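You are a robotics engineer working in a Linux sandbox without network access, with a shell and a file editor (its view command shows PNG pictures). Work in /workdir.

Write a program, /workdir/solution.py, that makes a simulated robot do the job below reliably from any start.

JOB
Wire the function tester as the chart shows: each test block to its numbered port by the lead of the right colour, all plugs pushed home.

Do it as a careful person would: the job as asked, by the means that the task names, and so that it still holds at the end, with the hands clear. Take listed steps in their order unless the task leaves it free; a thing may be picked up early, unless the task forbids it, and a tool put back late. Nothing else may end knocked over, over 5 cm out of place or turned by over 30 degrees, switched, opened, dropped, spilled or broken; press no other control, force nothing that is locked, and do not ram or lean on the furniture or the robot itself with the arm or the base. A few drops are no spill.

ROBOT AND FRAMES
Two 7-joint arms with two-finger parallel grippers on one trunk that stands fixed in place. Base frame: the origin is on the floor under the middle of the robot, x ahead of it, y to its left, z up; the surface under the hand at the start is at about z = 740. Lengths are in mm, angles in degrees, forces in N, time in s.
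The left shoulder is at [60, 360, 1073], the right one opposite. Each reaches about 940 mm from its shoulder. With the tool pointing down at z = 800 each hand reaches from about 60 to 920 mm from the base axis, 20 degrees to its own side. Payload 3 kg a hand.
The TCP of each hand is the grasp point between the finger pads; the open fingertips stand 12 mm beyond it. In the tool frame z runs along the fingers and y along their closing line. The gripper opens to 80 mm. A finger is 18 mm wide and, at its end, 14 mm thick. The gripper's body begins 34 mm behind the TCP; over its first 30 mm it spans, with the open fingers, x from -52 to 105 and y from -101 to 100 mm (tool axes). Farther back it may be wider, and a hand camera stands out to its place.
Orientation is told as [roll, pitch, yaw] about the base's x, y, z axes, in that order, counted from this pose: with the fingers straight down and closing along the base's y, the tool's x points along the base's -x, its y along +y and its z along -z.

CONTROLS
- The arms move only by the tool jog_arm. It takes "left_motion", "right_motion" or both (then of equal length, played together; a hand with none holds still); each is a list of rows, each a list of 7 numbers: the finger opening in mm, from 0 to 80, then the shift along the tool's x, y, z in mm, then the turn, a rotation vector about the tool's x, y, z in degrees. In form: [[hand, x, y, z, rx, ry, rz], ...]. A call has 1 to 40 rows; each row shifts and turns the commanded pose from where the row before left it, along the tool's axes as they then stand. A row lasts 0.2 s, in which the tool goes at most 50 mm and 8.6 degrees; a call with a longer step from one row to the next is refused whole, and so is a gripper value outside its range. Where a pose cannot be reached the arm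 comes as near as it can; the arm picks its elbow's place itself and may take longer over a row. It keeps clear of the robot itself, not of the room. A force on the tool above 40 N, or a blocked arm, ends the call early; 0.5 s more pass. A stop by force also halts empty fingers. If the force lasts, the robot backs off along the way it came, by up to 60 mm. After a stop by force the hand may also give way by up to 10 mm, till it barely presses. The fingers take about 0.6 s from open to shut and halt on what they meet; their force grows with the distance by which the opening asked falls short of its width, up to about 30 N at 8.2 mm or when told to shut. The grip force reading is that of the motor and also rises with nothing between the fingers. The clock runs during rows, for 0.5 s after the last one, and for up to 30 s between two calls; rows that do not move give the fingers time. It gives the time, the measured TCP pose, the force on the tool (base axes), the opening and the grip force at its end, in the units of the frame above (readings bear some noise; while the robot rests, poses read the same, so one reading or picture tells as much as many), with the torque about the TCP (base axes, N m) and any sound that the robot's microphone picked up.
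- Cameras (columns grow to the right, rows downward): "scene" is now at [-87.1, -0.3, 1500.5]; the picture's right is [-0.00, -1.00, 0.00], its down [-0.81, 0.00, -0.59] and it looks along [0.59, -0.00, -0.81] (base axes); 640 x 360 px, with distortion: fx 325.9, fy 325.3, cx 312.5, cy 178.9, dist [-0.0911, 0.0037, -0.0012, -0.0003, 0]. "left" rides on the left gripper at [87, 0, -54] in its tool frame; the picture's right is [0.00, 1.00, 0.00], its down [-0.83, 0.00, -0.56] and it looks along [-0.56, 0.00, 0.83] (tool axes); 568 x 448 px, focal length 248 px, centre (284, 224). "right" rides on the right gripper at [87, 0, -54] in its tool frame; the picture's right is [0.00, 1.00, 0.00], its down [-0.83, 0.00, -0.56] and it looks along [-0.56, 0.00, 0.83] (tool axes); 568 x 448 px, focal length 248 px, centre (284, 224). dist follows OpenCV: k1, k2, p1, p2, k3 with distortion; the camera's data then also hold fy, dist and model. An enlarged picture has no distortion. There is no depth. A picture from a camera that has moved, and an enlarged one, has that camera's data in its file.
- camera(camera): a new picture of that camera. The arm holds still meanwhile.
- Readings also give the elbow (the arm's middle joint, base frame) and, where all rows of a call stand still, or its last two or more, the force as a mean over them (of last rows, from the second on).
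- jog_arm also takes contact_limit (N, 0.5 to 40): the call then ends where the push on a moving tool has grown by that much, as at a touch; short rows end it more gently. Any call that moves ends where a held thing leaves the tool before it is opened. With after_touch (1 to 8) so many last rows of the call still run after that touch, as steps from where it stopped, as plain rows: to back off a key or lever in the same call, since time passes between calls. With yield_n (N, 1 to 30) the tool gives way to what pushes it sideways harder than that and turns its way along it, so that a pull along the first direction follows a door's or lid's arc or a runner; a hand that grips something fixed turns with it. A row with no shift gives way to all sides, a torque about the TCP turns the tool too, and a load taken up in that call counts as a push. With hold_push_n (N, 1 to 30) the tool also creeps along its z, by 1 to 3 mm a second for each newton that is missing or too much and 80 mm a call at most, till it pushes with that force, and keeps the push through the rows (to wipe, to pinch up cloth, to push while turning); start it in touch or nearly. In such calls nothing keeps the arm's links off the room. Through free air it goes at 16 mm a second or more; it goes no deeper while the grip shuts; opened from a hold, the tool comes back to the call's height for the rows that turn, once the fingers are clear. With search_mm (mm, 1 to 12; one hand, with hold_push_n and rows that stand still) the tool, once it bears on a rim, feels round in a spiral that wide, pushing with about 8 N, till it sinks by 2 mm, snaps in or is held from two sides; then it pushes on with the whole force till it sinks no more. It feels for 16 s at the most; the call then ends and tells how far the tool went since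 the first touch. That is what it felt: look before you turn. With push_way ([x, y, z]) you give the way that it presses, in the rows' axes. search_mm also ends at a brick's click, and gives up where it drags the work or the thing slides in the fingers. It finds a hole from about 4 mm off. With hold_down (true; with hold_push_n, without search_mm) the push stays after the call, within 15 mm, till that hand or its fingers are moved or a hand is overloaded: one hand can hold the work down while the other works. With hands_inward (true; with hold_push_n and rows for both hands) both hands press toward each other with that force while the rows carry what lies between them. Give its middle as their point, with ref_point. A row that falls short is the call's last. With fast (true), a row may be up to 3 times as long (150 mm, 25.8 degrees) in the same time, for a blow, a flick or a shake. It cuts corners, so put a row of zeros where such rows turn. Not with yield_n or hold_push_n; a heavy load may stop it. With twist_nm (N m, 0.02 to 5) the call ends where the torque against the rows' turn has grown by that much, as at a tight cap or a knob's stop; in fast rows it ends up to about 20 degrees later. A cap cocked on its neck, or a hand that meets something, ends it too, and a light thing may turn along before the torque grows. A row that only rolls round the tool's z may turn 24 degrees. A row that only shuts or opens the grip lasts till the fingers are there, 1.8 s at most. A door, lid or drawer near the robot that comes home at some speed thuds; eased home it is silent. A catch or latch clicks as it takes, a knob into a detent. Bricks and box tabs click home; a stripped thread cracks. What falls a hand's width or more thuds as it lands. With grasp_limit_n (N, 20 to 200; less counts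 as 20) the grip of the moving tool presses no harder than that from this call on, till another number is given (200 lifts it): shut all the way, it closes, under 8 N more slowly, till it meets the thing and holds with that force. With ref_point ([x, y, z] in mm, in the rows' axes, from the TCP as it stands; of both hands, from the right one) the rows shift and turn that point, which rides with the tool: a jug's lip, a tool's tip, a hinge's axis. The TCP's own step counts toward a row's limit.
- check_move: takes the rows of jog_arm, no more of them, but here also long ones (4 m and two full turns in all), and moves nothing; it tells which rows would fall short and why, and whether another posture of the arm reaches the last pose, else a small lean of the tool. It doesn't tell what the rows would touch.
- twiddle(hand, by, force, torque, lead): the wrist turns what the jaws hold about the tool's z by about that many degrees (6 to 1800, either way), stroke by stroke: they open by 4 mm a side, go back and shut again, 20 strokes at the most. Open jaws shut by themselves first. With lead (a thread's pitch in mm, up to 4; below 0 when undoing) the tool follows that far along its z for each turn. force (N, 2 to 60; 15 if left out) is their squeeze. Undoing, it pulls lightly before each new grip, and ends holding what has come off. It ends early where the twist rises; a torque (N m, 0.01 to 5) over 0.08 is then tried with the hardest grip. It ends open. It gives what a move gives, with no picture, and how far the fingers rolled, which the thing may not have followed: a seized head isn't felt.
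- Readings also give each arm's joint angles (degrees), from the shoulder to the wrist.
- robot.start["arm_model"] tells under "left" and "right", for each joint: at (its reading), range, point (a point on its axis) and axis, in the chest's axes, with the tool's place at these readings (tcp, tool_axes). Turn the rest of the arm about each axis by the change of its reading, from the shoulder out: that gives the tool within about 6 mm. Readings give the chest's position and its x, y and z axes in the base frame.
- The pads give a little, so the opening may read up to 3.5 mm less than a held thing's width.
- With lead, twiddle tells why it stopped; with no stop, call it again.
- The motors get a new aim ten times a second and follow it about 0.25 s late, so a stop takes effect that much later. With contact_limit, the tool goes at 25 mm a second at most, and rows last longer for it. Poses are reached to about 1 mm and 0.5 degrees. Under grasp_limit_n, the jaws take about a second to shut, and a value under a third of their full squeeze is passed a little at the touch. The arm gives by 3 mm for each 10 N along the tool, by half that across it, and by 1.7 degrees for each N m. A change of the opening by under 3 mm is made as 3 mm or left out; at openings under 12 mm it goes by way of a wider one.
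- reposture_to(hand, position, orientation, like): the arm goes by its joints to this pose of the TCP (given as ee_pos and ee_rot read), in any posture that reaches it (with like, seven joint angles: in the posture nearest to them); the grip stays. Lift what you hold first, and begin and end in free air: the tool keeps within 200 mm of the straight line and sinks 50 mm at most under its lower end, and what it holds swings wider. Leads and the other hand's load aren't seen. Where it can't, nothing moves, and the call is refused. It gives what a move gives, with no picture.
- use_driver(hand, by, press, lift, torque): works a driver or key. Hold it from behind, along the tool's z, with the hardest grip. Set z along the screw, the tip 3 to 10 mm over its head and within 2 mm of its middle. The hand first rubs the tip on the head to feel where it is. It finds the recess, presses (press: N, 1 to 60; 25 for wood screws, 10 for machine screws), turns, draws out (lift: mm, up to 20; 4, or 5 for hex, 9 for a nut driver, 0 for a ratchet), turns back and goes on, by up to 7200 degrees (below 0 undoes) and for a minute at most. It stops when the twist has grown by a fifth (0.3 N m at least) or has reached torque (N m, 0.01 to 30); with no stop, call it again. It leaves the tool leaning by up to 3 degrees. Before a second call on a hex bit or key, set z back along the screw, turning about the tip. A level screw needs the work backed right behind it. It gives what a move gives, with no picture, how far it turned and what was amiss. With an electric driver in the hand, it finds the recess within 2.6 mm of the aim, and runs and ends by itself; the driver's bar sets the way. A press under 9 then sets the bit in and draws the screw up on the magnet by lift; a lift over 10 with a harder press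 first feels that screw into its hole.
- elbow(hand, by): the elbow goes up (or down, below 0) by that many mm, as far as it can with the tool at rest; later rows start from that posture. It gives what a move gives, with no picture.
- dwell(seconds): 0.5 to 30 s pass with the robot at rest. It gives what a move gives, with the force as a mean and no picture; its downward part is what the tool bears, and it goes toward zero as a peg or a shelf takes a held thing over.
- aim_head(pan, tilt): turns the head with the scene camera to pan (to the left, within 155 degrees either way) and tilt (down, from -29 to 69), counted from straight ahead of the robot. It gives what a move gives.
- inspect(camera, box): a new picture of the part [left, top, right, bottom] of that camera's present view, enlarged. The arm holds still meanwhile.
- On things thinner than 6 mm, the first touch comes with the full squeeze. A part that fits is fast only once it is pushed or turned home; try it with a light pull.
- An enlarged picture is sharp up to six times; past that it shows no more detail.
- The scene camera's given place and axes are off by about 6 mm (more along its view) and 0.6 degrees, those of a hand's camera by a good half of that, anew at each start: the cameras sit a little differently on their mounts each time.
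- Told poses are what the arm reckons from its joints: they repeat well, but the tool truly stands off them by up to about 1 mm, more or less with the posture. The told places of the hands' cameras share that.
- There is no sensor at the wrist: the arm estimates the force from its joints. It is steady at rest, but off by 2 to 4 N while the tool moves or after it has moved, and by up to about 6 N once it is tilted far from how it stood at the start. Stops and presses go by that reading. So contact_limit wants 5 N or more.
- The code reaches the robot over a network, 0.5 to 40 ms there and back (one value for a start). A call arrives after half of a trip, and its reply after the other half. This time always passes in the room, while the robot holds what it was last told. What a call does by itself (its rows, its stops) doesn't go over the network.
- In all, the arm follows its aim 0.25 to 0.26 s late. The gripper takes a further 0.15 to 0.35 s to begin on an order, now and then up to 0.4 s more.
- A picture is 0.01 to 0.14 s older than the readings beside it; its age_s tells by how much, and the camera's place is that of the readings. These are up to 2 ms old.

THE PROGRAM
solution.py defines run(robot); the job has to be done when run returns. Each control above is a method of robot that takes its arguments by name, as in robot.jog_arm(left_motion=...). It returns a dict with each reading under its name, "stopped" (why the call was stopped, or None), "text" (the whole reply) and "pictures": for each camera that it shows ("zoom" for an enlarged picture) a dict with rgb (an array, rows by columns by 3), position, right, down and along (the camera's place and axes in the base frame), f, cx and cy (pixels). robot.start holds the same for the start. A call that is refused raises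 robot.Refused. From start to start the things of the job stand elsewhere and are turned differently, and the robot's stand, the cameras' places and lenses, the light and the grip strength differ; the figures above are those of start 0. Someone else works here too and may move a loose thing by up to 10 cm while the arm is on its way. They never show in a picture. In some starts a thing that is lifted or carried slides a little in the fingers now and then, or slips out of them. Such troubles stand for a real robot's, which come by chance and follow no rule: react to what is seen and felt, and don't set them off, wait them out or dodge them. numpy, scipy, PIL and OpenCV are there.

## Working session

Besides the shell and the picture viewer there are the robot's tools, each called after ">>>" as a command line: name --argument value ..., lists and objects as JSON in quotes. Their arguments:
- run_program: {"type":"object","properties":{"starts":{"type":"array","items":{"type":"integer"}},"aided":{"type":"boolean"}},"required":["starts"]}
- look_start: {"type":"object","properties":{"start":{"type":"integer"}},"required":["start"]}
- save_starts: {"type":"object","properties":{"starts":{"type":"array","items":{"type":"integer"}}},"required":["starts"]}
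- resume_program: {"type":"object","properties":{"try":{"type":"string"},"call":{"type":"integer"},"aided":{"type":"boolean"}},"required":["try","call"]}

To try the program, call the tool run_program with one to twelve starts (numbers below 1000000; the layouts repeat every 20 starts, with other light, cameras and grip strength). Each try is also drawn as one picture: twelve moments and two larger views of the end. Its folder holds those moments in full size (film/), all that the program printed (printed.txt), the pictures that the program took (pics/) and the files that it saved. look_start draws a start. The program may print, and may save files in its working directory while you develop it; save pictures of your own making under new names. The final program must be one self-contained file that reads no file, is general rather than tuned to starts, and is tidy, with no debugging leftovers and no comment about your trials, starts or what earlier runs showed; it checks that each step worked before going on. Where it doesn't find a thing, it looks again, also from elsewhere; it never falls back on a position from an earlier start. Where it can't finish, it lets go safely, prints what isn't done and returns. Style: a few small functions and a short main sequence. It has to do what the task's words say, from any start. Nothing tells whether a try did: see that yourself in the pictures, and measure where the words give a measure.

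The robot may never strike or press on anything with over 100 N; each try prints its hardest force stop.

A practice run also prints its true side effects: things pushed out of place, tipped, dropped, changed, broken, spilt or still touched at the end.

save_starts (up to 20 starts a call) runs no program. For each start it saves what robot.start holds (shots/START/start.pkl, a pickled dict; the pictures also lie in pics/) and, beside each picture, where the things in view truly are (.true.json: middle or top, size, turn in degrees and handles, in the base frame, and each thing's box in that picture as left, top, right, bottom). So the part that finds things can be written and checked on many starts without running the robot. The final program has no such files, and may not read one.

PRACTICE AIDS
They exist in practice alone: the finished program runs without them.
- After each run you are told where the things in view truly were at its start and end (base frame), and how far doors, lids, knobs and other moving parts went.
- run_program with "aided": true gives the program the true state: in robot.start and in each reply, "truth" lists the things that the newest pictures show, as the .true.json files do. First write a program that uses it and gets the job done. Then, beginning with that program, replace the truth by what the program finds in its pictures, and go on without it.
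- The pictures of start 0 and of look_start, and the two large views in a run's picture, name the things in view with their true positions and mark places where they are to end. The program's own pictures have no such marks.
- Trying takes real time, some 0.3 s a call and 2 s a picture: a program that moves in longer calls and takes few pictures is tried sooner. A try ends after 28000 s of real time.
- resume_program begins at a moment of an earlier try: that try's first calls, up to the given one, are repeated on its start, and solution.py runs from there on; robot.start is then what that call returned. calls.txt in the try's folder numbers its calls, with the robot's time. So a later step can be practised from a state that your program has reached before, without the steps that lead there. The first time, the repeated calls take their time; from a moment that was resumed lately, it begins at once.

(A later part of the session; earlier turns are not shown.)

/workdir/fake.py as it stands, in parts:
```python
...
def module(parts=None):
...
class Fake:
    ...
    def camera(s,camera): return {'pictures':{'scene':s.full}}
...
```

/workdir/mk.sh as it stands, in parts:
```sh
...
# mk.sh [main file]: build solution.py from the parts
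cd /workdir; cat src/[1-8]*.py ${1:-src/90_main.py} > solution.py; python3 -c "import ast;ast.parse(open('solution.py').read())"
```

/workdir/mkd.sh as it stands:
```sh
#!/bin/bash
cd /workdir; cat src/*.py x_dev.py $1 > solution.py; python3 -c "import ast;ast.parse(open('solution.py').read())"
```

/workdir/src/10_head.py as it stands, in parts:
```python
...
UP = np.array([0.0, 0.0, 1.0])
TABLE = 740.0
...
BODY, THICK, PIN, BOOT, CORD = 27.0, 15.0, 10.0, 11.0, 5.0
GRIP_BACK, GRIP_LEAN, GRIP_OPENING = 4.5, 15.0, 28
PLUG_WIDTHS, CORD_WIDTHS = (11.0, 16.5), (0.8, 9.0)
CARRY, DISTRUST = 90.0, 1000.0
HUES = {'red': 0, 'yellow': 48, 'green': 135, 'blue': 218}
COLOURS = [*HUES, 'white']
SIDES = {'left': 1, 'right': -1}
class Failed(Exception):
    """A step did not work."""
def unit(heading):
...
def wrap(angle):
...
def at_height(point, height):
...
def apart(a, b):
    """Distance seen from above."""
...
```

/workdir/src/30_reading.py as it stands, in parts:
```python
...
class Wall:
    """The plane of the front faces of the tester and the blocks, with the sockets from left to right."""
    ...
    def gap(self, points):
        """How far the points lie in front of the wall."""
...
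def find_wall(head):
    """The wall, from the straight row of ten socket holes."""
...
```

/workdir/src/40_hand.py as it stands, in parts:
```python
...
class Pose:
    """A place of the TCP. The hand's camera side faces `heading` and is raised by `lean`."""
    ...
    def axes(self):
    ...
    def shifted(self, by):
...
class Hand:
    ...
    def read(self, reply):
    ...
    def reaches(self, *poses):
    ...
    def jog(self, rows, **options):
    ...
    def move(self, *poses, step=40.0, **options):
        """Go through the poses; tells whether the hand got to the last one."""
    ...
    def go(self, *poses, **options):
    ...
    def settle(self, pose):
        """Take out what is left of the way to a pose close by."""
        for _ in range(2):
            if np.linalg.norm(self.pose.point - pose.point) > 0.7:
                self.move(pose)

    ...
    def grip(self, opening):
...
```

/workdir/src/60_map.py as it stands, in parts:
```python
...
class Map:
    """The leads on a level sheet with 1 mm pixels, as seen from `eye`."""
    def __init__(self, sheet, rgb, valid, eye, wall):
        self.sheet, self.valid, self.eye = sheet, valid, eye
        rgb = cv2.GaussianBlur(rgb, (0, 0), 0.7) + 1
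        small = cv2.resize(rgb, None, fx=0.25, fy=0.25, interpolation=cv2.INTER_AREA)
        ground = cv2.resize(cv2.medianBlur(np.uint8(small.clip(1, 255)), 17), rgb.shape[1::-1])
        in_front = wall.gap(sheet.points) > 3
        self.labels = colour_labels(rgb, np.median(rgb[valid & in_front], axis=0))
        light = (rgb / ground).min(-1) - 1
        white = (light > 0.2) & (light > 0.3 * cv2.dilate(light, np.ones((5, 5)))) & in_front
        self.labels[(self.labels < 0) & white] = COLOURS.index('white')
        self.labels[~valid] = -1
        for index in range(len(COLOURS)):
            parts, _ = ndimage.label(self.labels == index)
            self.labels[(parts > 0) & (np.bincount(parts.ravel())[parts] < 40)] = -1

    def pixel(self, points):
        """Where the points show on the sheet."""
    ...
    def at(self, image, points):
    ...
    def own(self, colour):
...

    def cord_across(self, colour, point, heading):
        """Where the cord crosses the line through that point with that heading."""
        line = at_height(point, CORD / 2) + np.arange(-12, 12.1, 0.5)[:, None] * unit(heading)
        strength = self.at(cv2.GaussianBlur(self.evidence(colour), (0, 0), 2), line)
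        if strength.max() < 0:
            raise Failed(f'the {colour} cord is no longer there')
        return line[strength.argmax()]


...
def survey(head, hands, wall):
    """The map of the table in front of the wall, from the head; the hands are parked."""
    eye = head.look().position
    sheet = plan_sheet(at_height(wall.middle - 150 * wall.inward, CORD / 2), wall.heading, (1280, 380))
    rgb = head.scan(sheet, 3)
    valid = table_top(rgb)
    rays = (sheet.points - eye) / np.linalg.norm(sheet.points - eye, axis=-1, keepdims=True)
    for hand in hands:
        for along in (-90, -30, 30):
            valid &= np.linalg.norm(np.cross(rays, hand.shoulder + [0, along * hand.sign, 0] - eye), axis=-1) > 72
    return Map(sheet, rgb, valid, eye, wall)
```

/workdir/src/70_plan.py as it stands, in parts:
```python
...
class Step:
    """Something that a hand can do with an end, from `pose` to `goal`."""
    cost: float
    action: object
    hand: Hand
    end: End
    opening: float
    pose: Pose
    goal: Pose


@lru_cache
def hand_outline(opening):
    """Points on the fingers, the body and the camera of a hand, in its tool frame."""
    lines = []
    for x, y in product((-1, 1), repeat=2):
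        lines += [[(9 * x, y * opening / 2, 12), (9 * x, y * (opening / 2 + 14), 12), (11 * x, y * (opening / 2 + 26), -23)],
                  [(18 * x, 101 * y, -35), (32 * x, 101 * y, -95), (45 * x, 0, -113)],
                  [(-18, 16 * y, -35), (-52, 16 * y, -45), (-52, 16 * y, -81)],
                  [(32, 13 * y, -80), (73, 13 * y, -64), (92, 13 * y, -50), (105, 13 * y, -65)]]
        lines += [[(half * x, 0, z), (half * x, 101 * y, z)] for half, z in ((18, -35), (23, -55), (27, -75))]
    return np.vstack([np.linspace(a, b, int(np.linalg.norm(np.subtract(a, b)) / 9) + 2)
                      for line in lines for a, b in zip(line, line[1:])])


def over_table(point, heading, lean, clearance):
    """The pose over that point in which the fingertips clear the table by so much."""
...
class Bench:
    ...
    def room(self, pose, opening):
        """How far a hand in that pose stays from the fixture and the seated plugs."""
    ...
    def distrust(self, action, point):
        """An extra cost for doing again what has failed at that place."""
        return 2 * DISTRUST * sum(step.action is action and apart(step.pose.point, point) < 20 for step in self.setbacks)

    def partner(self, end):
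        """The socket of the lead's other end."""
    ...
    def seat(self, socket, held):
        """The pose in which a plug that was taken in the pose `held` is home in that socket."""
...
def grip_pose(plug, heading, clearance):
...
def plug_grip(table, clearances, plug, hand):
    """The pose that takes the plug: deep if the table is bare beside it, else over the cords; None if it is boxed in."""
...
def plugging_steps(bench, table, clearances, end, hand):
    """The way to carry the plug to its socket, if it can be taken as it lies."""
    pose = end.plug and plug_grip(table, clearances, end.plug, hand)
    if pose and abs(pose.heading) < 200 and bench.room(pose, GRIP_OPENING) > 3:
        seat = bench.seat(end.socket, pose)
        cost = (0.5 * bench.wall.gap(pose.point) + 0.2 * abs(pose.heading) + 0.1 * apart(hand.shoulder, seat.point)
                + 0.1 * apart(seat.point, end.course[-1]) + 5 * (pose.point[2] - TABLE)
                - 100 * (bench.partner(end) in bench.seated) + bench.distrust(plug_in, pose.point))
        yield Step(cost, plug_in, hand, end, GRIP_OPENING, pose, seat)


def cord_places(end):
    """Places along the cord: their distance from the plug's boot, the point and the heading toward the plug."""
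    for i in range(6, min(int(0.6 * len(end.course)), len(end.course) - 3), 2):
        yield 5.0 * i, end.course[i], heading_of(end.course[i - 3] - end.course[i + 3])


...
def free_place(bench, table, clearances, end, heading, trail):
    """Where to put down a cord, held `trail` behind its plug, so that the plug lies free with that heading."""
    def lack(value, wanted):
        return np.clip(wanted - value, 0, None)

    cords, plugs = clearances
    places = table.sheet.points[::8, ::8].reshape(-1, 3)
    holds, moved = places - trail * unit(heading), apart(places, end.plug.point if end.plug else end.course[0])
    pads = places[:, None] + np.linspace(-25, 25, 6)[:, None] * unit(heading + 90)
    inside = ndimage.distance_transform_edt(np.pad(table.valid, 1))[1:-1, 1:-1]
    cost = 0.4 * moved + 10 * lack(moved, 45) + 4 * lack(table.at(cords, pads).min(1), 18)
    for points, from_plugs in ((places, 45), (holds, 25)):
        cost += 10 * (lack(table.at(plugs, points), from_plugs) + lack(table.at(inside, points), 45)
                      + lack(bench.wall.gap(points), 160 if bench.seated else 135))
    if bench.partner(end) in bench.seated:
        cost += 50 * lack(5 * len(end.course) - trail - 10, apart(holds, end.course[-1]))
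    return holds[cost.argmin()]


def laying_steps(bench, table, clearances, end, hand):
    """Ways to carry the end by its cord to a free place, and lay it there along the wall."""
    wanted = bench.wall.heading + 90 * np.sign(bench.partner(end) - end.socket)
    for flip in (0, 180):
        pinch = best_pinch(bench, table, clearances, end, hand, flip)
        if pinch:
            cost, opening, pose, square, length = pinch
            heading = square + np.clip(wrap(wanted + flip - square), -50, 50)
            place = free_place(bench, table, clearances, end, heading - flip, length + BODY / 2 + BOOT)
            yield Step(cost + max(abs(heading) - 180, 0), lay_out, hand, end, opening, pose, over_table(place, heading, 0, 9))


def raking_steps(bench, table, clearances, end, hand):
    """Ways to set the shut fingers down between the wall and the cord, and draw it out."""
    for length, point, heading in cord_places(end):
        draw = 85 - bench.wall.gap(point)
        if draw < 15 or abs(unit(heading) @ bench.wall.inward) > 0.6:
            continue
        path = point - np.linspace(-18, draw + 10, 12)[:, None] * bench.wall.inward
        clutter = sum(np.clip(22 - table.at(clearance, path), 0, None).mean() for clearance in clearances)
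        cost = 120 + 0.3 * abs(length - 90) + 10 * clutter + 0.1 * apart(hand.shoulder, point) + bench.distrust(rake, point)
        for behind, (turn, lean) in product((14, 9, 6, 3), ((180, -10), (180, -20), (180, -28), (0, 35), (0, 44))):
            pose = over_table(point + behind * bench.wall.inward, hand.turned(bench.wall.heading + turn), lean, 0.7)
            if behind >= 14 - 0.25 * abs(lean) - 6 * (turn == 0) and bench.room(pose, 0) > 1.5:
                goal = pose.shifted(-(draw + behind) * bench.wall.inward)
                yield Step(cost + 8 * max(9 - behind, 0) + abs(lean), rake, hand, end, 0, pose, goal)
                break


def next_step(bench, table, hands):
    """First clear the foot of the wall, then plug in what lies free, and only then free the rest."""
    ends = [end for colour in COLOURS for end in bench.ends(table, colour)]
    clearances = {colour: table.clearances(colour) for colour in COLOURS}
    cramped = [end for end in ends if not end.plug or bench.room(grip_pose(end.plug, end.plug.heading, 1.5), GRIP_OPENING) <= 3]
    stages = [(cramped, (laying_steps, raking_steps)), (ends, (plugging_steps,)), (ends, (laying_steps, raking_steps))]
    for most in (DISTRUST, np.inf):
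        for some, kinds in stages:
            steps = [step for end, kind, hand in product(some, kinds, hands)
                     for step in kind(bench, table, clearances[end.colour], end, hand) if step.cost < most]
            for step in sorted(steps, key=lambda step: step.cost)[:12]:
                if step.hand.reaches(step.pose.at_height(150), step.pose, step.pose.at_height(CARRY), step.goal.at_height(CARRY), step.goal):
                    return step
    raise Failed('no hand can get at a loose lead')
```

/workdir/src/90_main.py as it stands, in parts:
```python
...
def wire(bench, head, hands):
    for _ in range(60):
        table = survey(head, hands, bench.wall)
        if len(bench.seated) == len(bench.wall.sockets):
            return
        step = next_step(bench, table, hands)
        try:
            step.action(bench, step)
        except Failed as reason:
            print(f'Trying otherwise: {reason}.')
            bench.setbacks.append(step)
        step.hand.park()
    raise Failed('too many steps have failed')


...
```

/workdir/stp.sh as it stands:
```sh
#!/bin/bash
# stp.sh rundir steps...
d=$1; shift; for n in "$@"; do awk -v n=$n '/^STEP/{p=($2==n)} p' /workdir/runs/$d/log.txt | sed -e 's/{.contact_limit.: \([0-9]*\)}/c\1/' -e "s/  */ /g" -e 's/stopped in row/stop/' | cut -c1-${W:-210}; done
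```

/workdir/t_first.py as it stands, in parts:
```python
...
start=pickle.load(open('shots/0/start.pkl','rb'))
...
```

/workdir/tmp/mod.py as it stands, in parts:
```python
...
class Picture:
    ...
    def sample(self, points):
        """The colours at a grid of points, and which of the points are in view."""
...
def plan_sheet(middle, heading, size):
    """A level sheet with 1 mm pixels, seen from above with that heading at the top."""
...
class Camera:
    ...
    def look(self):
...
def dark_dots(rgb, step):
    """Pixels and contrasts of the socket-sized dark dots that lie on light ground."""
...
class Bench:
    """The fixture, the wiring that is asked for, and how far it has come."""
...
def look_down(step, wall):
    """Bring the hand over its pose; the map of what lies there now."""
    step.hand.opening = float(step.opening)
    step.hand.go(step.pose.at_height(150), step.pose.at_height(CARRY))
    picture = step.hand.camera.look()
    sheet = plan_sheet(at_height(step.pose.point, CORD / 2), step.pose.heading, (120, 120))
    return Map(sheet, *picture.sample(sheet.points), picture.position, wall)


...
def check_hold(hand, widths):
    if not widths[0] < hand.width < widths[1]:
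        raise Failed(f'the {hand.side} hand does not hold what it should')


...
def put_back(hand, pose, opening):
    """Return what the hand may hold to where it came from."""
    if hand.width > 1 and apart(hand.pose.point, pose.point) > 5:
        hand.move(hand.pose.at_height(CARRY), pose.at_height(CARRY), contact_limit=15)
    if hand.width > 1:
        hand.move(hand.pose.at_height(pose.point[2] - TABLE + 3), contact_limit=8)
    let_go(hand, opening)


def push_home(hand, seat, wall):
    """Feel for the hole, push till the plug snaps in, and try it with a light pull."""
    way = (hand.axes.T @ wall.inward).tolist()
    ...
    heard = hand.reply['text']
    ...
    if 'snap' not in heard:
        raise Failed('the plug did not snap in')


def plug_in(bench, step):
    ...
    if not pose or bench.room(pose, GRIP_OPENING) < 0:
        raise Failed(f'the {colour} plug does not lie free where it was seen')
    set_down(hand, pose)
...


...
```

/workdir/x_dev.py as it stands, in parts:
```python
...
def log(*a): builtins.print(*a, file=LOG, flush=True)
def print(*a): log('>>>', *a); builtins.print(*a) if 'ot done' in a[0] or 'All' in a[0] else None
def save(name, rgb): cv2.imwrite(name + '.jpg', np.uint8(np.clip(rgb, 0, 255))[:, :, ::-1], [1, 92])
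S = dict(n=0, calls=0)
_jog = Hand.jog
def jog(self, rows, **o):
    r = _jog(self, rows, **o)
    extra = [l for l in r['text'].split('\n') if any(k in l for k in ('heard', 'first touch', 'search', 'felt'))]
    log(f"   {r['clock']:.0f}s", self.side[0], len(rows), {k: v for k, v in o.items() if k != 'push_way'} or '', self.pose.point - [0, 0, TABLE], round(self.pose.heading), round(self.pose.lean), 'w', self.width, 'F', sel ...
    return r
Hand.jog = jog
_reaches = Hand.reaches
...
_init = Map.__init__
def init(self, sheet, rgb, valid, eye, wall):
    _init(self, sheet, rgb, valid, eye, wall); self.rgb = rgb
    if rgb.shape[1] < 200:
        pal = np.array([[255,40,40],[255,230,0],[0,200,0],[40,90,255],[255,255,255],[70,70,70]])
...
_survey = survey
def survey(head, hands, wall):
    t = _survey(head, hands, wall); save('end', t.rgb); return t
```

View /workdir/runs/013_start3/film.png

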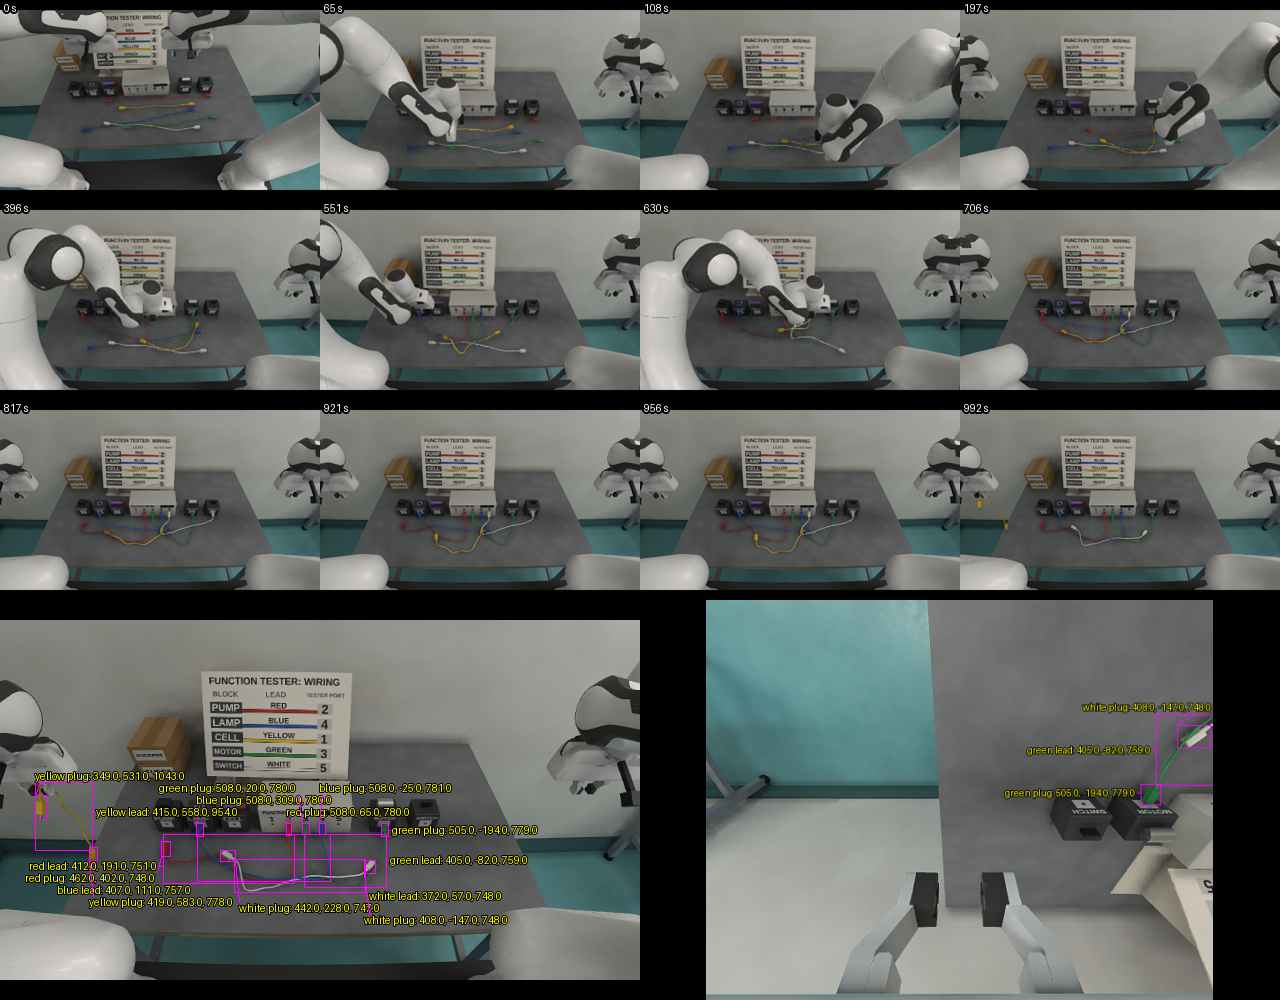

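```bash
cd /workdir && W=200 ./stp.sh 013_start3 2 5 13 23 36 | grep -v "^ *[0-9]*s . 3 \[" | sed -e 's/(.* hand): the force on the tool changed.*/FORCE/' ; ls runs/013_start3/pics | tail -8
```

```text
STEP 2 lay_out yellow 3 right cost 54 open 20 [ 426.8 -134.3 12.7] -67 0 -> [ 305.7 -268.1 21. ] -90 gap 95 1.6s
 84s r 17 [ 425.8 -134.3 87.2] -67 0 w 20.2 F [ 0.5 -0.5 -0.3] [ 16 10 14 150 -8 20 -75] 
 85s r 2 [ 427. -134.8 58.4] -67 0 w 20.2 F [ 0.7 0.9 -0.4] [ 18 15 10 149 -13 14 -71] stop 2 (right hand): the force on the tool passed its limit at 40 N (the readings are from after the stop); the c
>>> Trying otherwise: the right hand did not get where it was sent.
 90s r 15 [ 379.7 -539.6 321.5] -180 0 w 20.2 F [-0.2 0.4 -1.5] [-27 -31 -2 151 -1 60 -28] 
STEP 5 lay_out red 0 left cost 87 open 43 [438.9 130.6 14. ] 116 -9 -> [386.7 180.7 21. ] 90 gap 84 1.3s
 147s l 14 [438.3 131.3 88.7] 116 -9 w 43.1 F [-0.6 0.8 0. ] [ 32 11 1 151 24 10 -53] 
 148s l 2 [438.6 131.4 39.4] 116 -9 w 43.1 F [-1.4 0.2 0.9] [ 26 20 8 149 30 3 -60] 
 149s l 1 c8 [438.1 131. 36.5] 116 -9 w 43.1 F [-1.3 0.9 0.3] [ 26 21 8 149 30 2 -60] stop 1 (left hand): the force on the tool passed its limit at 40 N (the readings are from after the stop); the com
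>>> Trying otherwise: the left hand did not get where it was sent.
 153s l 12 [379.4 539.6 320.1] 180 0 w 43.1 F [-0.8 -0.5 0.3] [-10 -33 -17 151 -10 61 -20] 
STEP 13 plug_in yellow 3 left cost 204 open 28 [ 452.4 -215.2 19.9] -25 15.0 -> [504.6 108.3 51.2] 0 gap 69 0.5s
 413s l 18 [428.6 15.9 200.4] 38 11 w 28.0 F [-0.2 0.6 -0.1] [ 10 4 34 135 -19 41 -82] 
 416s l 10 [ 451.1 -215.7 87.1] -25 15 w 28.0 F [-0.3 1.5 0. ] [ 27 45 31 99 -52 36 -114] 
 417s l 2 [ 451.7 -216.1 41.6] -26 15 w 28.1 F [-0.5 0.8 0.8] [ 30 50 28 96 -55 33 -112] 
 418s l 1 c8 [ 452.2 -217. 31.2] -25 16 w 28.1 F [-0.4 2.4 3.9] [ 31 52 27 95 -56 33 -110] stop 1 FORCE
>>> Trying otherwise: the left hand did not get where it was sent.
 423s l 18 [404.9 308.1 268. ] 117 4 w 28.0 F [-0.9 0.3 -0.4] [ -6 -30 16 157 5 55 -58] 
 426s l 8 [384.3 540.5 321.2] 180 0 w 28.0 F [-0.5 -0.3 0.4] [-33 -30 4 150 2 60 -31] 
STEP 23 plug_in yellow 2 left cost 242 open 28 [411.8 268.8 19.9] 71 15.0 -> [504.8 213. 51.2] 0 gap 111 0.5s
 710s l 16 [412.6 269.6 88. ] 71 15 w 28.0 F [ 0.6 -0.2 1.1] [-11 3 25 159 -47 23 -50] 
 711s l 2 [412. 268.2 40.7] 66 15 w 28.0 F [-1.1 0.3 0.2] [ -9 15 19 154 -69 21 -36] 
 713s l 1 c8 [412.1 269.3 19.5] 66 15 w 28.1 F [-0.1 0.1 0.2] [-11 20 19 151 -77 21 -30] 
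 721s l 12 c12 [479. 220.2 87.6] 2 15 w 15.8 F [-0.3 8. -0.1] [ -17 14 27 148 -69 10 -101] stop 12 FORCE
 725s l 9 c15 [410.7 266.6 91. ] 66 15 w 15.5 F [ 0.4 -1.5 -0.8] [-12 2 26 159 -48 21 -54] heard: pop
 728s l 2 c8 [410.5 266.2 22.4] 66 15 w 15.3 F [-1.2 0.4 0.5] [ -8 19 18 152 -76 20 -30] 
 731s l 5 [411.3 266.8 90.2] 67 15 w 28.3 F [-0.3 0.3 -0.2] [-12 3 26 159 -46 21 -55] 
>>> Trying otherwise: the left hand did not get where it was sent.
 732s l 2 [410.8 265.7 150.2] 67 15 w 28.3 F [-0.1 0.1 -1. ] [ -7 -11 26 163 -20 27 -75] 
 736s l 15 [381.7 540.5 320.7] 180 0 w 28.3 F [ 1.1 -0.4 0.4] [-36 -31 6 151 4 60 -32] 
STEP 36 lay_out yellow 2 left cost 43 open 20 [332.5 165.9 12.7] 71 0 -> [338.6 128.8 21. ] 90 gap 190 0.7s
 960s l 16 [332. 167. 88.2] 71 1 w 19.7 F [-0.7 0.7 1.8] [ 43 0 -8 167 -2 13 -72] 
 962s l 2 [326.2 167.6 40.1] 70 0 w 19.7 F [-1.3 0.6 0.7] [ 38 11 0 166 9 2 -81] 
 963s l 1 c8 [326.1 168.4 12.4] 71 0 w 19.7 F [-0.8 0.6 0.8] [ 36 18 1 164 9 -2 -81] 
 970s l 5 c10 [338.8 128.6 89.5] 90 0 w 2.4 F [-0.3 0.7 0. ] [ 50 2 -10 162 1 15 -51] 
 974s l 2 c8 [338.9 128.9 21.2] 90 0 w 2.4 F [-1.2 0.3 2.2] [ 45 18 -2 159 15 2 -62] 
 977s l 5 [338.7 129.2 89.9] 90 0 w 20.4 F [ 0.2 1.3 -0.1] [ 53 2 -13 162 2 15 -52] 
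 978s l 2 [339.5 129.1 149.4] 90 0 w 20.4 F [ 0. 0.8 -0.2] [ 51 -10 -13 162 -4 27 -47] 
 980s l 12 [378.6 539.4 321.6] 180 0 w 20.4 F [-0.7 -0.5 1.2] [ 1 -36 -28 151 -18 63 -13] heard: pop, pop
 unreach right [433.6 505.1 755.4] -151 15.0 [504.6 108.3 786.7] 0 right hand would fall short: row 7, 8, 9, 10, 11, 12, 13, 14 (row 7: the arm is stretched; short by 60.0 mm and 1.0 degrees; another 
646_scene.json
646_scene.png
647_zoom.json
647_zoom.png
648_zoom.json
648_zoom.png
649_zoom.json
649_zoom.png
```

```bash
cd /workdir && cp -r src tmp/src_v1 && python3 - <<'EOF'
import re
def sub(path, old, new):
    s = open(path).read(); assert s.count(old) == 1, (path, old, s.count(old)); open(path, 'w').write(s.replace(old, new))

# map: keep rgb, open sockets, covering colours
sub('src/60_map.py', "self.sheet, self.valid, self.eye = sheet, valid, eye\n", "self.sheet, self.rgb, self.valid, self.eye = sheet, rgb, valid, eye\n")
sub('src/60_map.py', '''    def cord_across(self''', '''    def lying_on(self, course):
        """The colours that show along that course."""
        return {colour for colour in COLOURS if self.at(np.float32(self.own(colour)), course).max() > 0.9}

    def empty(self, sockets):
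        """The numbers of the sockets whose holes show."""
        dots = dark_dots(self.rgb, self.sheet.step)
        return {number for number, pixel in enumerate(self.pixel(sockets)) if (apart(dots, [*pixel, 0]) < 5).any()}

    def cord_across(self''')
sub('src/60_map.py', "np.arange(-12, 12.1, 0.5)[:, None] * unit(heading)", "np.arange(-16, 16.1, 0.5)[:, None] * unit(heading)")

sub('src/70_plan.py', '''    """Something that a hand can do with an end, from `pose` to `goal`."""''', '''    """Something that a hand can do with an end: from `pose` by way of `via` to `goal`."""''')
sub('src/70_plan.py', "    pose: Pose\n    goal: Pose\n", "    pose: Pose\n    via: Pose\n    goal: Pose\n")
sub('src/70_plan.py', "for half, z in ((18, -35), (23, -55), (27, -75))]", "for half, z in ((3, -35), (10, -35), (18, -35), (23, -55), (27, -75))]")
sub('src/70_plan.py', "return 2 * DISTRUST * sum(", "return 0.6 * DISTRUST * sum(")
sub('src/70_plan.py', '''        cost = (0.5 * bench.wall.gap(pose.point) + 0.2 * abs(pose.heading) + 0.1 * apart(hand.shoulder, seat.point)
                + 0.1 * apart(seat.point, end.course[-1]) + 5 * (pose.point[2] - TABLE)
                - 100 * (bench.partner(end) in bench.seated) + bench.distrust(plug_in, pose.point))
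        yield Step(cost, plug_in, hand, end, GRIP_OPENING, pose, seat)
''', '''        cost = (0.1 * (apart(hand.shoulder, seat.point) + apart(hand.shoulder, pose.point))
                + 0.5 * apart(seat.point, end.course[-1]) + bench.distrust(plug_in, pose.point))
        yield Step(cost, plug_in, hand, end, GRIP_OPENING, pose, seat.at_height(CARRY), seat)
''')
sub('src/70_plan.py', "for i in range(6, min(int(0.6 * len(end.course)), len(end.course) - 3), 2):", "for i in range(4, min(35, len(end.course) - 3), 2):")
sub('src/70_plan.py', "cost += 50 * lack(5 * len(end.course) - trail - 10, apart(holds, end.course[-1]))", "cost += 50 * lack(5 * len(end.course) - 45, apart(places - 60 * unit(heading), end.course[-1]))")
sub('src/70_plan.py', '''            heading = square + np.clip(wrap(wanted + flip - square), -50, 50)
            place = free_place(bench, table, clearances, end, heading - flip, length + BODY / 2 + BOOT)
            yield Step(cost + max(abs(heading) - 180, 0), lay_out, hand, end, opening, pose, over_table(place, heading, 0, 9))
''', '''            heading = hand.sign * max(hand.sign * (square + np.clip(wrap(wanted + flip - square), -50, 50)), -30)
            trail = length + BODY / 2 + BOOT
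            goal = over_table(free_place(bench, table, clearances, end, heading - flip, trail), heading, 0, 9)
            via = goal.shifted(max(trail - 60, 0) * unit(heading - flip)).at_height(max(CARRY, 30 + 0.8 * trail))
            yield Step(cost + max(abs(heading) - 180, 0), lay_out, hand, end, opening, pose, via, goal)
''')
sub('src/70_plan.py', "rake, hand, end, 0, pose, goal)", "rake, hand, end, 0, pose, goal, goal)")
s = open('src/70_plan.py').read()
s = s[:s.index('def next_step')] + '''def queue(bench, table, leads):
    """The leads in the order in which to wire them: one that is begun, then the uppermost and nearest to the wall."""
    def place(colour):
        course = max((end.course for end in leads[colour]), key=len)
        covered = len(table.lying_on(course) & set(leads) - {colour})
        return bench.wall.gap(course).mean() + 80 * covered - 1000 * bool(bench.seated & set(bench.wiring[colour]))
    return [leads[colour] for colour in sorted(leads, key=place)]


def next_step(bench, table, hands):
    """First clear the foot of the wall; then wire lead after lead, freeing a plug only where it cannot be taken."""
    leads = {colour: ends for colour in COLOURS if (ends := bench.ends(table, colour))}
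    clearances = {colour: table.clearances(colour) for colour in leads}
    cramped = [end for ends in leads.values() for end in ends
               if not end.plug or bench.room(grip_pose(end.plug, end.plug.heading, 1.5), GRIP_OPENING) <= 3]
    freeing = (laying_steps, raking_steps)
    stages = [(cramped, freeing), *product(queue(bench, table, leads), ((plugging_steps,), freeing))]
    for most in (DISTRUST, np.inf):
        for ends, kinds in stages:
            steps = [step for end, kind, hand in product(ends, kinds, hands)
                     for step in kind(bench, table, clearances[end.colour], end, hand) if step.cost < most]
            for step in sorted(steps, key=lambda step: step.cost)[:12]:
                if step.hand.reaches(step.pose.at_height(150), step.pose, step.via, step.goal):
                    return step
    raise Failed('no hand can get at a loose lead')


'''
open('src/70_plan.py', 'w').write(s)
EOF
cat > src/80_steps.py <<'EOF'
# ---------------------------------------------------------------- the steps

def look_down(step, wall):
    """Bring the hand over its pose; the map of what lies there now."""
    step.hand.opening = float(step.opening)
    step.hand.go(step.pose.at_height(150), step.pose.at_height(CARRY))
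    picture = step.hand.camera.look()
    sheet = plan_sheet(at_height(step.pose.point, CORD / 2), step.pose.heading, (120, 120))
    return Map(sheet, *picture.sample(sheet.points), picture.position, wall)


def check_hold(hand, widths):
    if not widths[0] < hand.width < widths[1]:
        raise Failed(f'the {hand.side} hand does not hold what it should')


def let_go(hand, opening):
    """Open a little, and wide once the fingers are over the plugs, so that no cord stays between them."""
    hand.grip(opening)
    hand.move(hand.pose.shifted(25 * UP), step=15)
    hand.grip(80)
    hand.move(hand.pose.at_height(150), step=20)


def put_back(hand, pose, opening):
    """Return what the hand may hold to where it came from."""
    if hand.width > 1 and apart(hand.pose.point, pose.point) > 5:
        hand.move(hand.pose.at_height(CARRY), pose.at_height(CARRY), contact_limit=GENTLE)
    if hand.width > 1:
        hand.move(hand.pose.at_height(pose.point[2] - TABLE + 3), contact_limit=GENTLE)
    let_go(hand, opening)


def push_home(hand, ready, wall):
    """Push till the plug snaps in; where the pin meets the rim, draw back and aim a little beside."""
    for aside, up, lean in ((0, 0, 0), (0, 1.5, 5), (0, -1.5, -5), (3.5, 0, 0), (-3.5, 0, 0), (0, 2, 12), (0, -4.5, -7)):
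        aim = Pose(ready.point + aside * wall.right + up * UP, ready.heading, ready.lean + lean)
        hand.settle(aim)
        check_hold(hand, PLUG_WIDTHS)
        ahead = [0.0, *map(float, 2 * hand.axes.T @ wall.inward), 0.0, 0.0, 0.0]
        if 'snap' in hand.jog([ahead] * 20, contact_limit=PUSH)['text']:
            return
        hand.move(hand.pose.shifted((wall.gap(hand.pose.point) - wall.gap(ready.point)) * wall.inward), step=10)
    raise Failed('the plug did not snap in')


def plug_in(bench, step):
    hand, colour, wall = step.hand, step.end.colour, bench.wall
    view = look_down(step, wall)
    plugs = [plug for plug in view.plugs(colour)
             if apart(plug.point, step.end.plug.point) < 12 and abs(wrap(plug.heading - step.end.plug.heading)) < 25]
    pose = plugs and plug_grip(view, view.clearances(colour), plugs[0], hand)
    if not pose or bench.room(pose, GRIP_OPENING) < 0:
        raise Failed(f'the {colour} plug does not lie free where it was seen')
    hand.go(pose.at_height(CARRY - 20), pose, contact_limit=GENTLE)
    hand.settle(pose)
    ready = bench.seat(step.end.socket, hand.pose).shifted(-(PIN + 12) * wall.inward)
    hand.grip(0)
    try:
        check_hold(hand, PLUG_WIDTHS)
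        hand.go(pose.at_height(CARRY), ready.at_height(CARRY), ready, contact_limit=GENTLE)
        push_home(hand, ready, wall)
    except Failed:
        put_back(hand, pose, GRIP_OPENING)
        raise
    bench.seated.add(step.end.socket)
    let_go(hand, GRIP_OPENING)


def lay_out(bench, step):
    hand = step.hand
    middle = look_down(step, bench.wall).cord_across(step.end.colour, step.pose.point, step.pose.heading + 90)
    pose = over_table(middle, step.pose.heading, step.pose.lean, 0.7)
    if bench.room(pose, step.opening) < 1:
        pose = step.pose
    hand.go(pose.at_height(CARRY - 20), pose, contact_limit=GENTLE)
    hand.grip(0)
    try:
        check_hold(hand, CORD_WIDTHS)
        hand.go(pose.at_height(CARRY), step.via, contact_limit=GENTLE)
        check_hold(hand, CORD_WIDTHS)
    except Failed:
        put_back(hand, pose, step.opening)
        raise
    hand.move(step.goal, contact_limit=GENTLE)
    let_go(hand, 24)


def rake(bench, step):
    hand = step.hand
    hand.opening = 0.0
    hand.go(step.pose.at_height(150), step.pose.at_height(CARRY))
    hand.go(step.pose, contact_limit=GENTLE)
    hand.go(step.goal, contact_limit=GENTLE)
    hand.move(step.goal.shifted(4 * bench.wall.inward).at_height(CARRY), step=15)


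EOF
python3 - <<'EOF'
def sub(path, old, new):
    s = open(path).read(); assert s.count(old) == 1, (path, old, s.count(old)); open(path, 'w').write(s.replace(old, new))
sub('src/10_head.py', "CARRY, DISTRUST = 90.0, 1000.0\n", "CARRY, DISTRUST = 90.0, 1000.0\nGENTLE, PUSH = 7, 23\n")
sub('src/40_hand.py', "            if np.linalg.norm(self.pose.point - pose.point) > 0.7:\n", "            if np.linalg.norm(self.pose.point - pose.point) > 0.8:\n")
sub('src/90_main.py', "        if len(bench.seated) ==", "        bench.seated -= table.empty(bench.wall.sockets)\n        if len(bench.seated) ==")
s = open('x_dev.py').read()
s = s.replace("r['stopped'] or '', *extra)", "(r['stopped'] or '').replace('the force on the tool ', '')[:60], *extra, held(self, r))")
s = s.replace("_jog = Hand.jog\n", '''_jog = Hand.jog
def held(hand, r):
    ps = [t for t in r.get('truth', []) if t['name'].endswith(' plug') and np.linalg.norm(np.array(t['centre']) - hand.pose.point) < 30]
    if not ps or hand.opening > 0: return ''
    t = min(ps, key=lambda t: np.linalg.norm(np.array(t['centre']) - hand.pose.point)); d = np.array(t['centre']) - hand.pose.point
    return f"HELD {t['name'][0]} {d @ unit(hand.pose.heading):.1f} {d @ unit(hand.pose.heading + 90):.1f} {d[2]:.1f} t{t['tilt']}"
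''')
s = s.replace("    _init(self, sheet, rgb, valid, eye, wall); self.rgb = rgb\n", "    _init(self, sheet, rgb, valid, eye, wall)\n")
s = s.replace("t = _survey(head, hands, wall); save('end', t.rgb); return t", "t = _survey(head, hands, wall); save('end', t.rgb); log('  empty', sorted(t.empty(wall.sockets))); return t")
open('x_dev.py', 'w').write(s)
EOF
./mkd.sh; cat t_first.py fake.py
```

```text
import numpy as np, cv2, types, time, sys
from fake import module, Fake
m=module(); np.set_printoptions(precision=0,suppress=True)
import pickle
start=pickle.load(open('shots/0/start.pkl','rb'))
rob=types.SimpleNamespace(start=start)
hands=[m.Hand(rob,s) for s in m.SIDES]; m.Hand.reaches=lambda *a:True
W={'red':[0,4],'blue':[1,6],'yellow':[2,3],'green':[5,8],'white':[7,9]}
for n in range(20):
    r=Fake(n); head=m.Camera(r,'scene'); head.look(); wall=m.find_wall(head)
    M=m.survey(head,hands,wall); t=time.time(); b=m.Bench(wall,W,[0,1,2,8,9],[3,4,5,6,7])
    s=m.next_step(b,M,hands)
    print(n,s.action.__name__,s.end.colour,s.end.socket,s.hand.side,round(s.cost),s.opening,s.pose.point,round(s.pose.heading),s.pose.lean,'gap',round(wall.gap(s.pose.point)),s.goal.point,round(s.goal.heading),round(time.time()-t,1))
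import glob, numpy as np, cv2, types
from util import load
def module(parts=None):
    src=''.join(open(f).read() for f in sorted(glob.glob('/workdir/src/*.py')) if parts is None or f.split('/')[-1][:2] in parts)
    open('/workdir/tmp/mod.py','w').write(src)
    import importlib.util, sys
    spec=importlib.util.spec_from_file_location('mod','/workdir/tmp/mod.py'); m=importlib.util.module_from_spec(spec); sys.modules['mod']=m; spec.loader.exec_module(m); return m
class Fake:
    def __init__(s,n):
        s.full=load(f'/workdir/surv/{n}/005_scene'); s.tiles=[load(f[:-4]) for f in sorted(glob.glob(f'/workdir/surv/{n}/*zoom.png'))]
    def camera(s,camera): return {'pictures':{'scene':s.full}}
    def inspect(s,camera,box):
        F=s.full; c=np.array([[[box[0],box[1]],[box[2],box[3]],[box[0],box[3]],[box[2],box[1]]]],float)
        K=np.array([[F['f'],0,F['cx']],[0,F['fy'],F['cy']],[0,0,1]]); n=cv2.undistortPoints(c,K,np.array(F['dist'],float))[:,0]
        lo,hi=n.min(0),n.max(0); f=min(640/(hi[0]-lo[0]),360/(hi[1]-lo[1])); d={k:F[k] for k in('position','right','down','along')}; d.update(f=f,cx=-lo[0]*f,cy=-lo[1]*f)
        u,v=np.meshgrid(np.arange(640)+.5,np.arange(360)+.5); x,y=(u-d['cx'])/f,(v-d['cy'])/f
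        out=np.zeros((360,640,3),np.uint8)
        for t in s.tiles:
            mu,mv=(x*t['f']+t['cx']-.5).astype('f'),(y*t['f']+t['cy']-.5).astype('f'); h,w=t['rgb'].shape[:2]
            ok=(mu>0)&(mu<w-1)&(mv>0)&(mv<h-1); out[ok]=cv2.remap(t['rgb'],mu,mv,cv2.INTER_CUBIC)[ok]
        d['rgb']=out; return {'pictures':{'zoom':d}}
```

```bash
cd /workdir && sed -i 's/(0, -4.5, -7))/(0, -3, -6))/' src/80_steps.py && cat > maps.py <<'EOF'
import pickle, numpy as np, types
from fake import module
m = module()
W={'red':[0,4],'blue':[1,6],'yellow':[2,3],'green':[5,8],'white':[7,9]}
def load(f):
    d = pickle.load(open(f, 'rb')); wall = m.Wall(d['sockets'])
    sheet = m.plan_sheet(m.at_height(wall.middle - 150 * wall.inward, m.CORD / 2), wall.heading, (1280, 380))
    valid = np.unpackbits(d['valid'])[:1280 * 380].reshape(380, 1280).astype(bool)
    b = m.Bench(wall, W, [0,1,2,8,9], [3,4,5,6,7]); b.seated = set(d['seated'])
    return b, m.Map(sheet, np.float32(d['rgb']), valid, d['eye'], wall)
def hands():
    rob = types.SimpleNamespace(start=pickle.load(open('shots/0/start.pkl','rb')))
    m.Hand.reaches = lambda *a: True
    return [m.Hand(rob, s) for s in m.SIDES]
EOF
python3 - <<'EOF'
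import glob
from maps import *
for r in (10,2,3,7):
    out=[]
    for f in sorted(glob.glob(f'runs/013_start{r}/m*.pkl')):
        b,M=load(f); e=M.empty(b.wall.sockets)
        a,c=sorted(e&b.seated), sorted(set(range(10))-e-b.seated)
        if a or c: out.append(f"{f[-6:-4]}:{a if a else ''}{'h'+str(c) if c else ''}")
    print(r,' '.join(out))
EOF
python3 t_first.py
```

```text
10 
2 35:[4] 36:[4] 37:[4] 38:[4] 39:[4] 40:[4] 41:[4] 42:[4] 43:[4] 44:[4] 45:[4] 46:[4] 47:[4] 48:[4, 8] 49:[4, 8] 50:[4, 8] 51:[4, 8] 52:[4, 8] 53:[4, 8] 54:[4, 8] 55:[4, 8] 56:[4, 8] 57:[4, 8] 58:[4, 8] 59:[4, 8] 60:[4, 8]
3 24:[0] 25:[0] 26:[0] 27:[0] 28:[0] 29:[0] 30:[0] 31:[0] 32:[0] 33:[0] 34:[0] 35:[0] 36:[0] 37:[0, 7, 9] 38:[0, 7, 9]
7 01:h[0, 1, 2, 3, 4, 5, 6, 7, 8, 9] 02:h[0, 1, 2, 3, 4, 5, 6, 7, 8, 9] 03:h[0, 1, 2, 3, 4, 5, 6, 7, 8, 9] 04:h[0, 1, 2, 3, 4, 5, 6, 7, 8, 9] 05:h[0, 1, 2, 3, 4, 5, 6, 7, 9] 06:h[0, 1, 2, 3, 4, 6, 7, 9] 07:h[0, 1, 2, 3, 4, 6, 7, 9] 08:h[0, 1, 2, 3, 4, 6, 7] 09:h[0, 1, 3, 4, 6, 7] 10:h[0, 1, 4, 6, 7] 11:h[0, 1, 4, 6] 12:h[0, 1, 4, 6] 13:h[0, 4, 6] 14:h[0, 4] 15:h[0, 4] 16:h[0, 4] 17:h[0, 4] 18:h[0, 4] 19:h[4] 20:h[4] 21:h[4] 22:h[4] 23:h[4] 24:h[4] 25:h[4] 26:h[4] 27:h[4] 28:h[4] 29:h[4] 30:h[4] 31:h[4] 32:h[4] 33:h[4] 34:h[4] 35:h[4] 36:h[4] 37:h[4] 38:h[4] 39:h[4] 40:h[4] 41:h[4] 42:h[4] 43:h[4] 44:h[4] 45:h[4] 46:h[4] 47:h[4] 48:h[4] 49:h[4] 50:h[4]
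0 lay_out red 0 right 145 68 [466. 250. 754.] -153 -9 gap 59 [389. 248. 761.] -90 1.3
1 lay_out red 0 left 125 68 [439. 294. 754.] 139 -9 gap 76 [379. 260. 761.] 90 1.8
2 lay_out red 4 right 72 53 [ 441. -305.  754.] -133 -9 gap 92 [ 398. -303.  761.] -90 1.1
3 lay_out yellow 2 left 74 68 [426.  87. 753.] 146 0 gap 80 [369. 106. 761.] 90 1.1
4 lay_out red 0 left 88 68 [499. 236. 754.] 152 -9 gap 67 [374. 241. 761.] 90 1.2
5 lay_out white 9 right 85 68 [ 587. -123.  753.] -150 0 gap 81 [515.  30. 761.] -90 1.7
6 lay_out red 0 left 76 68 [531. 308. 753.] 143 0 gap 88 [483. 307. 761.] 90 1.5
7 lay_out red 4 right 65 43 [ 502. -267.  753.] -126 0 gap 103 [ 388. -380.  761.] -91 1.0
8 lay_out red 4 right 70 20 [ 447. -236.  753.] -84 0 gap 114 [ 418. -174.  761.] -91 0.9
9 lay_out red 0 left 57 43 [434. 216. 753.] 134 0 gap 93 [327. 260. 761.] 90 1.6
10 lay_out yellow 2 left 67 53 [488. 231. 753.] 143 0 gap 83 [403. 214. 761.] 89 0.9
11 lay_out blue 6 right 52 20 [ 415. -106.  753.] -74 0 gap 109 [380. -99. 761.] -90 0.9
12 lay_out green 5 left 94 33 [487. 196. 754.] 52 9 gap 82 [376. 285. 761.] 91 1.1
13 lay_out green 8 right 53 20 [ 472. -216.  753.] -72 0 gap 110 [ 446. -230.  761.] -90 1.6
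14 lay_out red 4 right 81 68 [ 526. -124.  753.] -145 0 gap 86 [ 476. -215.  761.] -90 1.7
15 lay_out red 4 right 60 43 [ 422. -122.  753.] -134 0 gap 93 [378. -94. 761.] -89 0.8
16 lay_out white 9 right 66 53 [ 494. -324.  753.] -141 0 gap 87 [ 445. -295.  761.] -90 1.5
17 lay_out yellow 2 left 96 68 [604. 133. 754.] 152 -9 gap 66 [429. 168. 761.] 91 1.2
18 rake yellow 2 left 203 0 [530.  52. 756.] 180 -28 gap 29 [474.  52. 756.] 180 1.3
19 lay_out red 0 left 84 68 [507. 212. 754.] 149 -9 gap 67 [438. 240. 761.] 90 1.3
```

```bash
cd /workdir && sed -i 's/wall.middle - 150 \* wall.inward, CORD \/ 2), wall.heading, (1280, 380))/wall.middle - 136 * wall.inward, CORD \/ 2), wall.heading, (1280, 408))/' src/60_map.py && sed -i 's/150 \* wall.inward, m.CORD \/ 2), wall.heading, (1280, 380)/136 * wall.inward, m.CORD \/ 2), wall.heading, (1280, 408)/; s/1280 \* 380\].reshape(380/1280 * 408].reshape(408/' maps.py && python3 - <<'EOF'
import numpy as np, types, pickle
from fake import module, Fake
m=module()
rob=types.SimpleNamespace(start=pickle.load(open('shots/0/start.pkl','rb')))
hands=[m.Hand(rob,s) for s in m.SIDES]
for n in range(20):
    r=Fake(n); head=m.Camera(r,'scene'); head.look(); wall=m.find_wall(head)
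    M=m.survey(head,hands,wall); dots=m.dark_dots(M.rgb,1.0); px=M.pixel(wall.sockets)
    d=[dots[m.apart(dots,[*p,0]).argmin()] for p in px]
    print(n,len(M.empty(wall.sockets)),round(px[:,1].min()),round(min(x[2] for x in d),2),sum(len(M.plugs(c)) for c in m.COLOURS),end=' | ')
EOF
./mkd.sh
```

```text
0 10 37 0.75 10 | 1 10 37 0.79 10 | 2 10 36 0.73 10 | 3 10 38 0.75 10 | 4 10 35 0.72 10 | 5 10 30 0.75 10 | 6 10 32 0.78 10 | 7 10 33 0.75 10 | 8 10 35 0.79 10 | 9 10 37 0.72 10 | 10 10 35 0.76 10 | 11 10 37 0.71 10 | 12 10 34 0.75 10 | 13 10 34 0.79 10 | 14 10 32 0.78 10 | 15 10 37 0.72 10 | 16 10 34 0.75 10 | 17 10 29 0.77 10 | 18 10 35 0.76 10 | 19 10 34 0.8 10 | 
```

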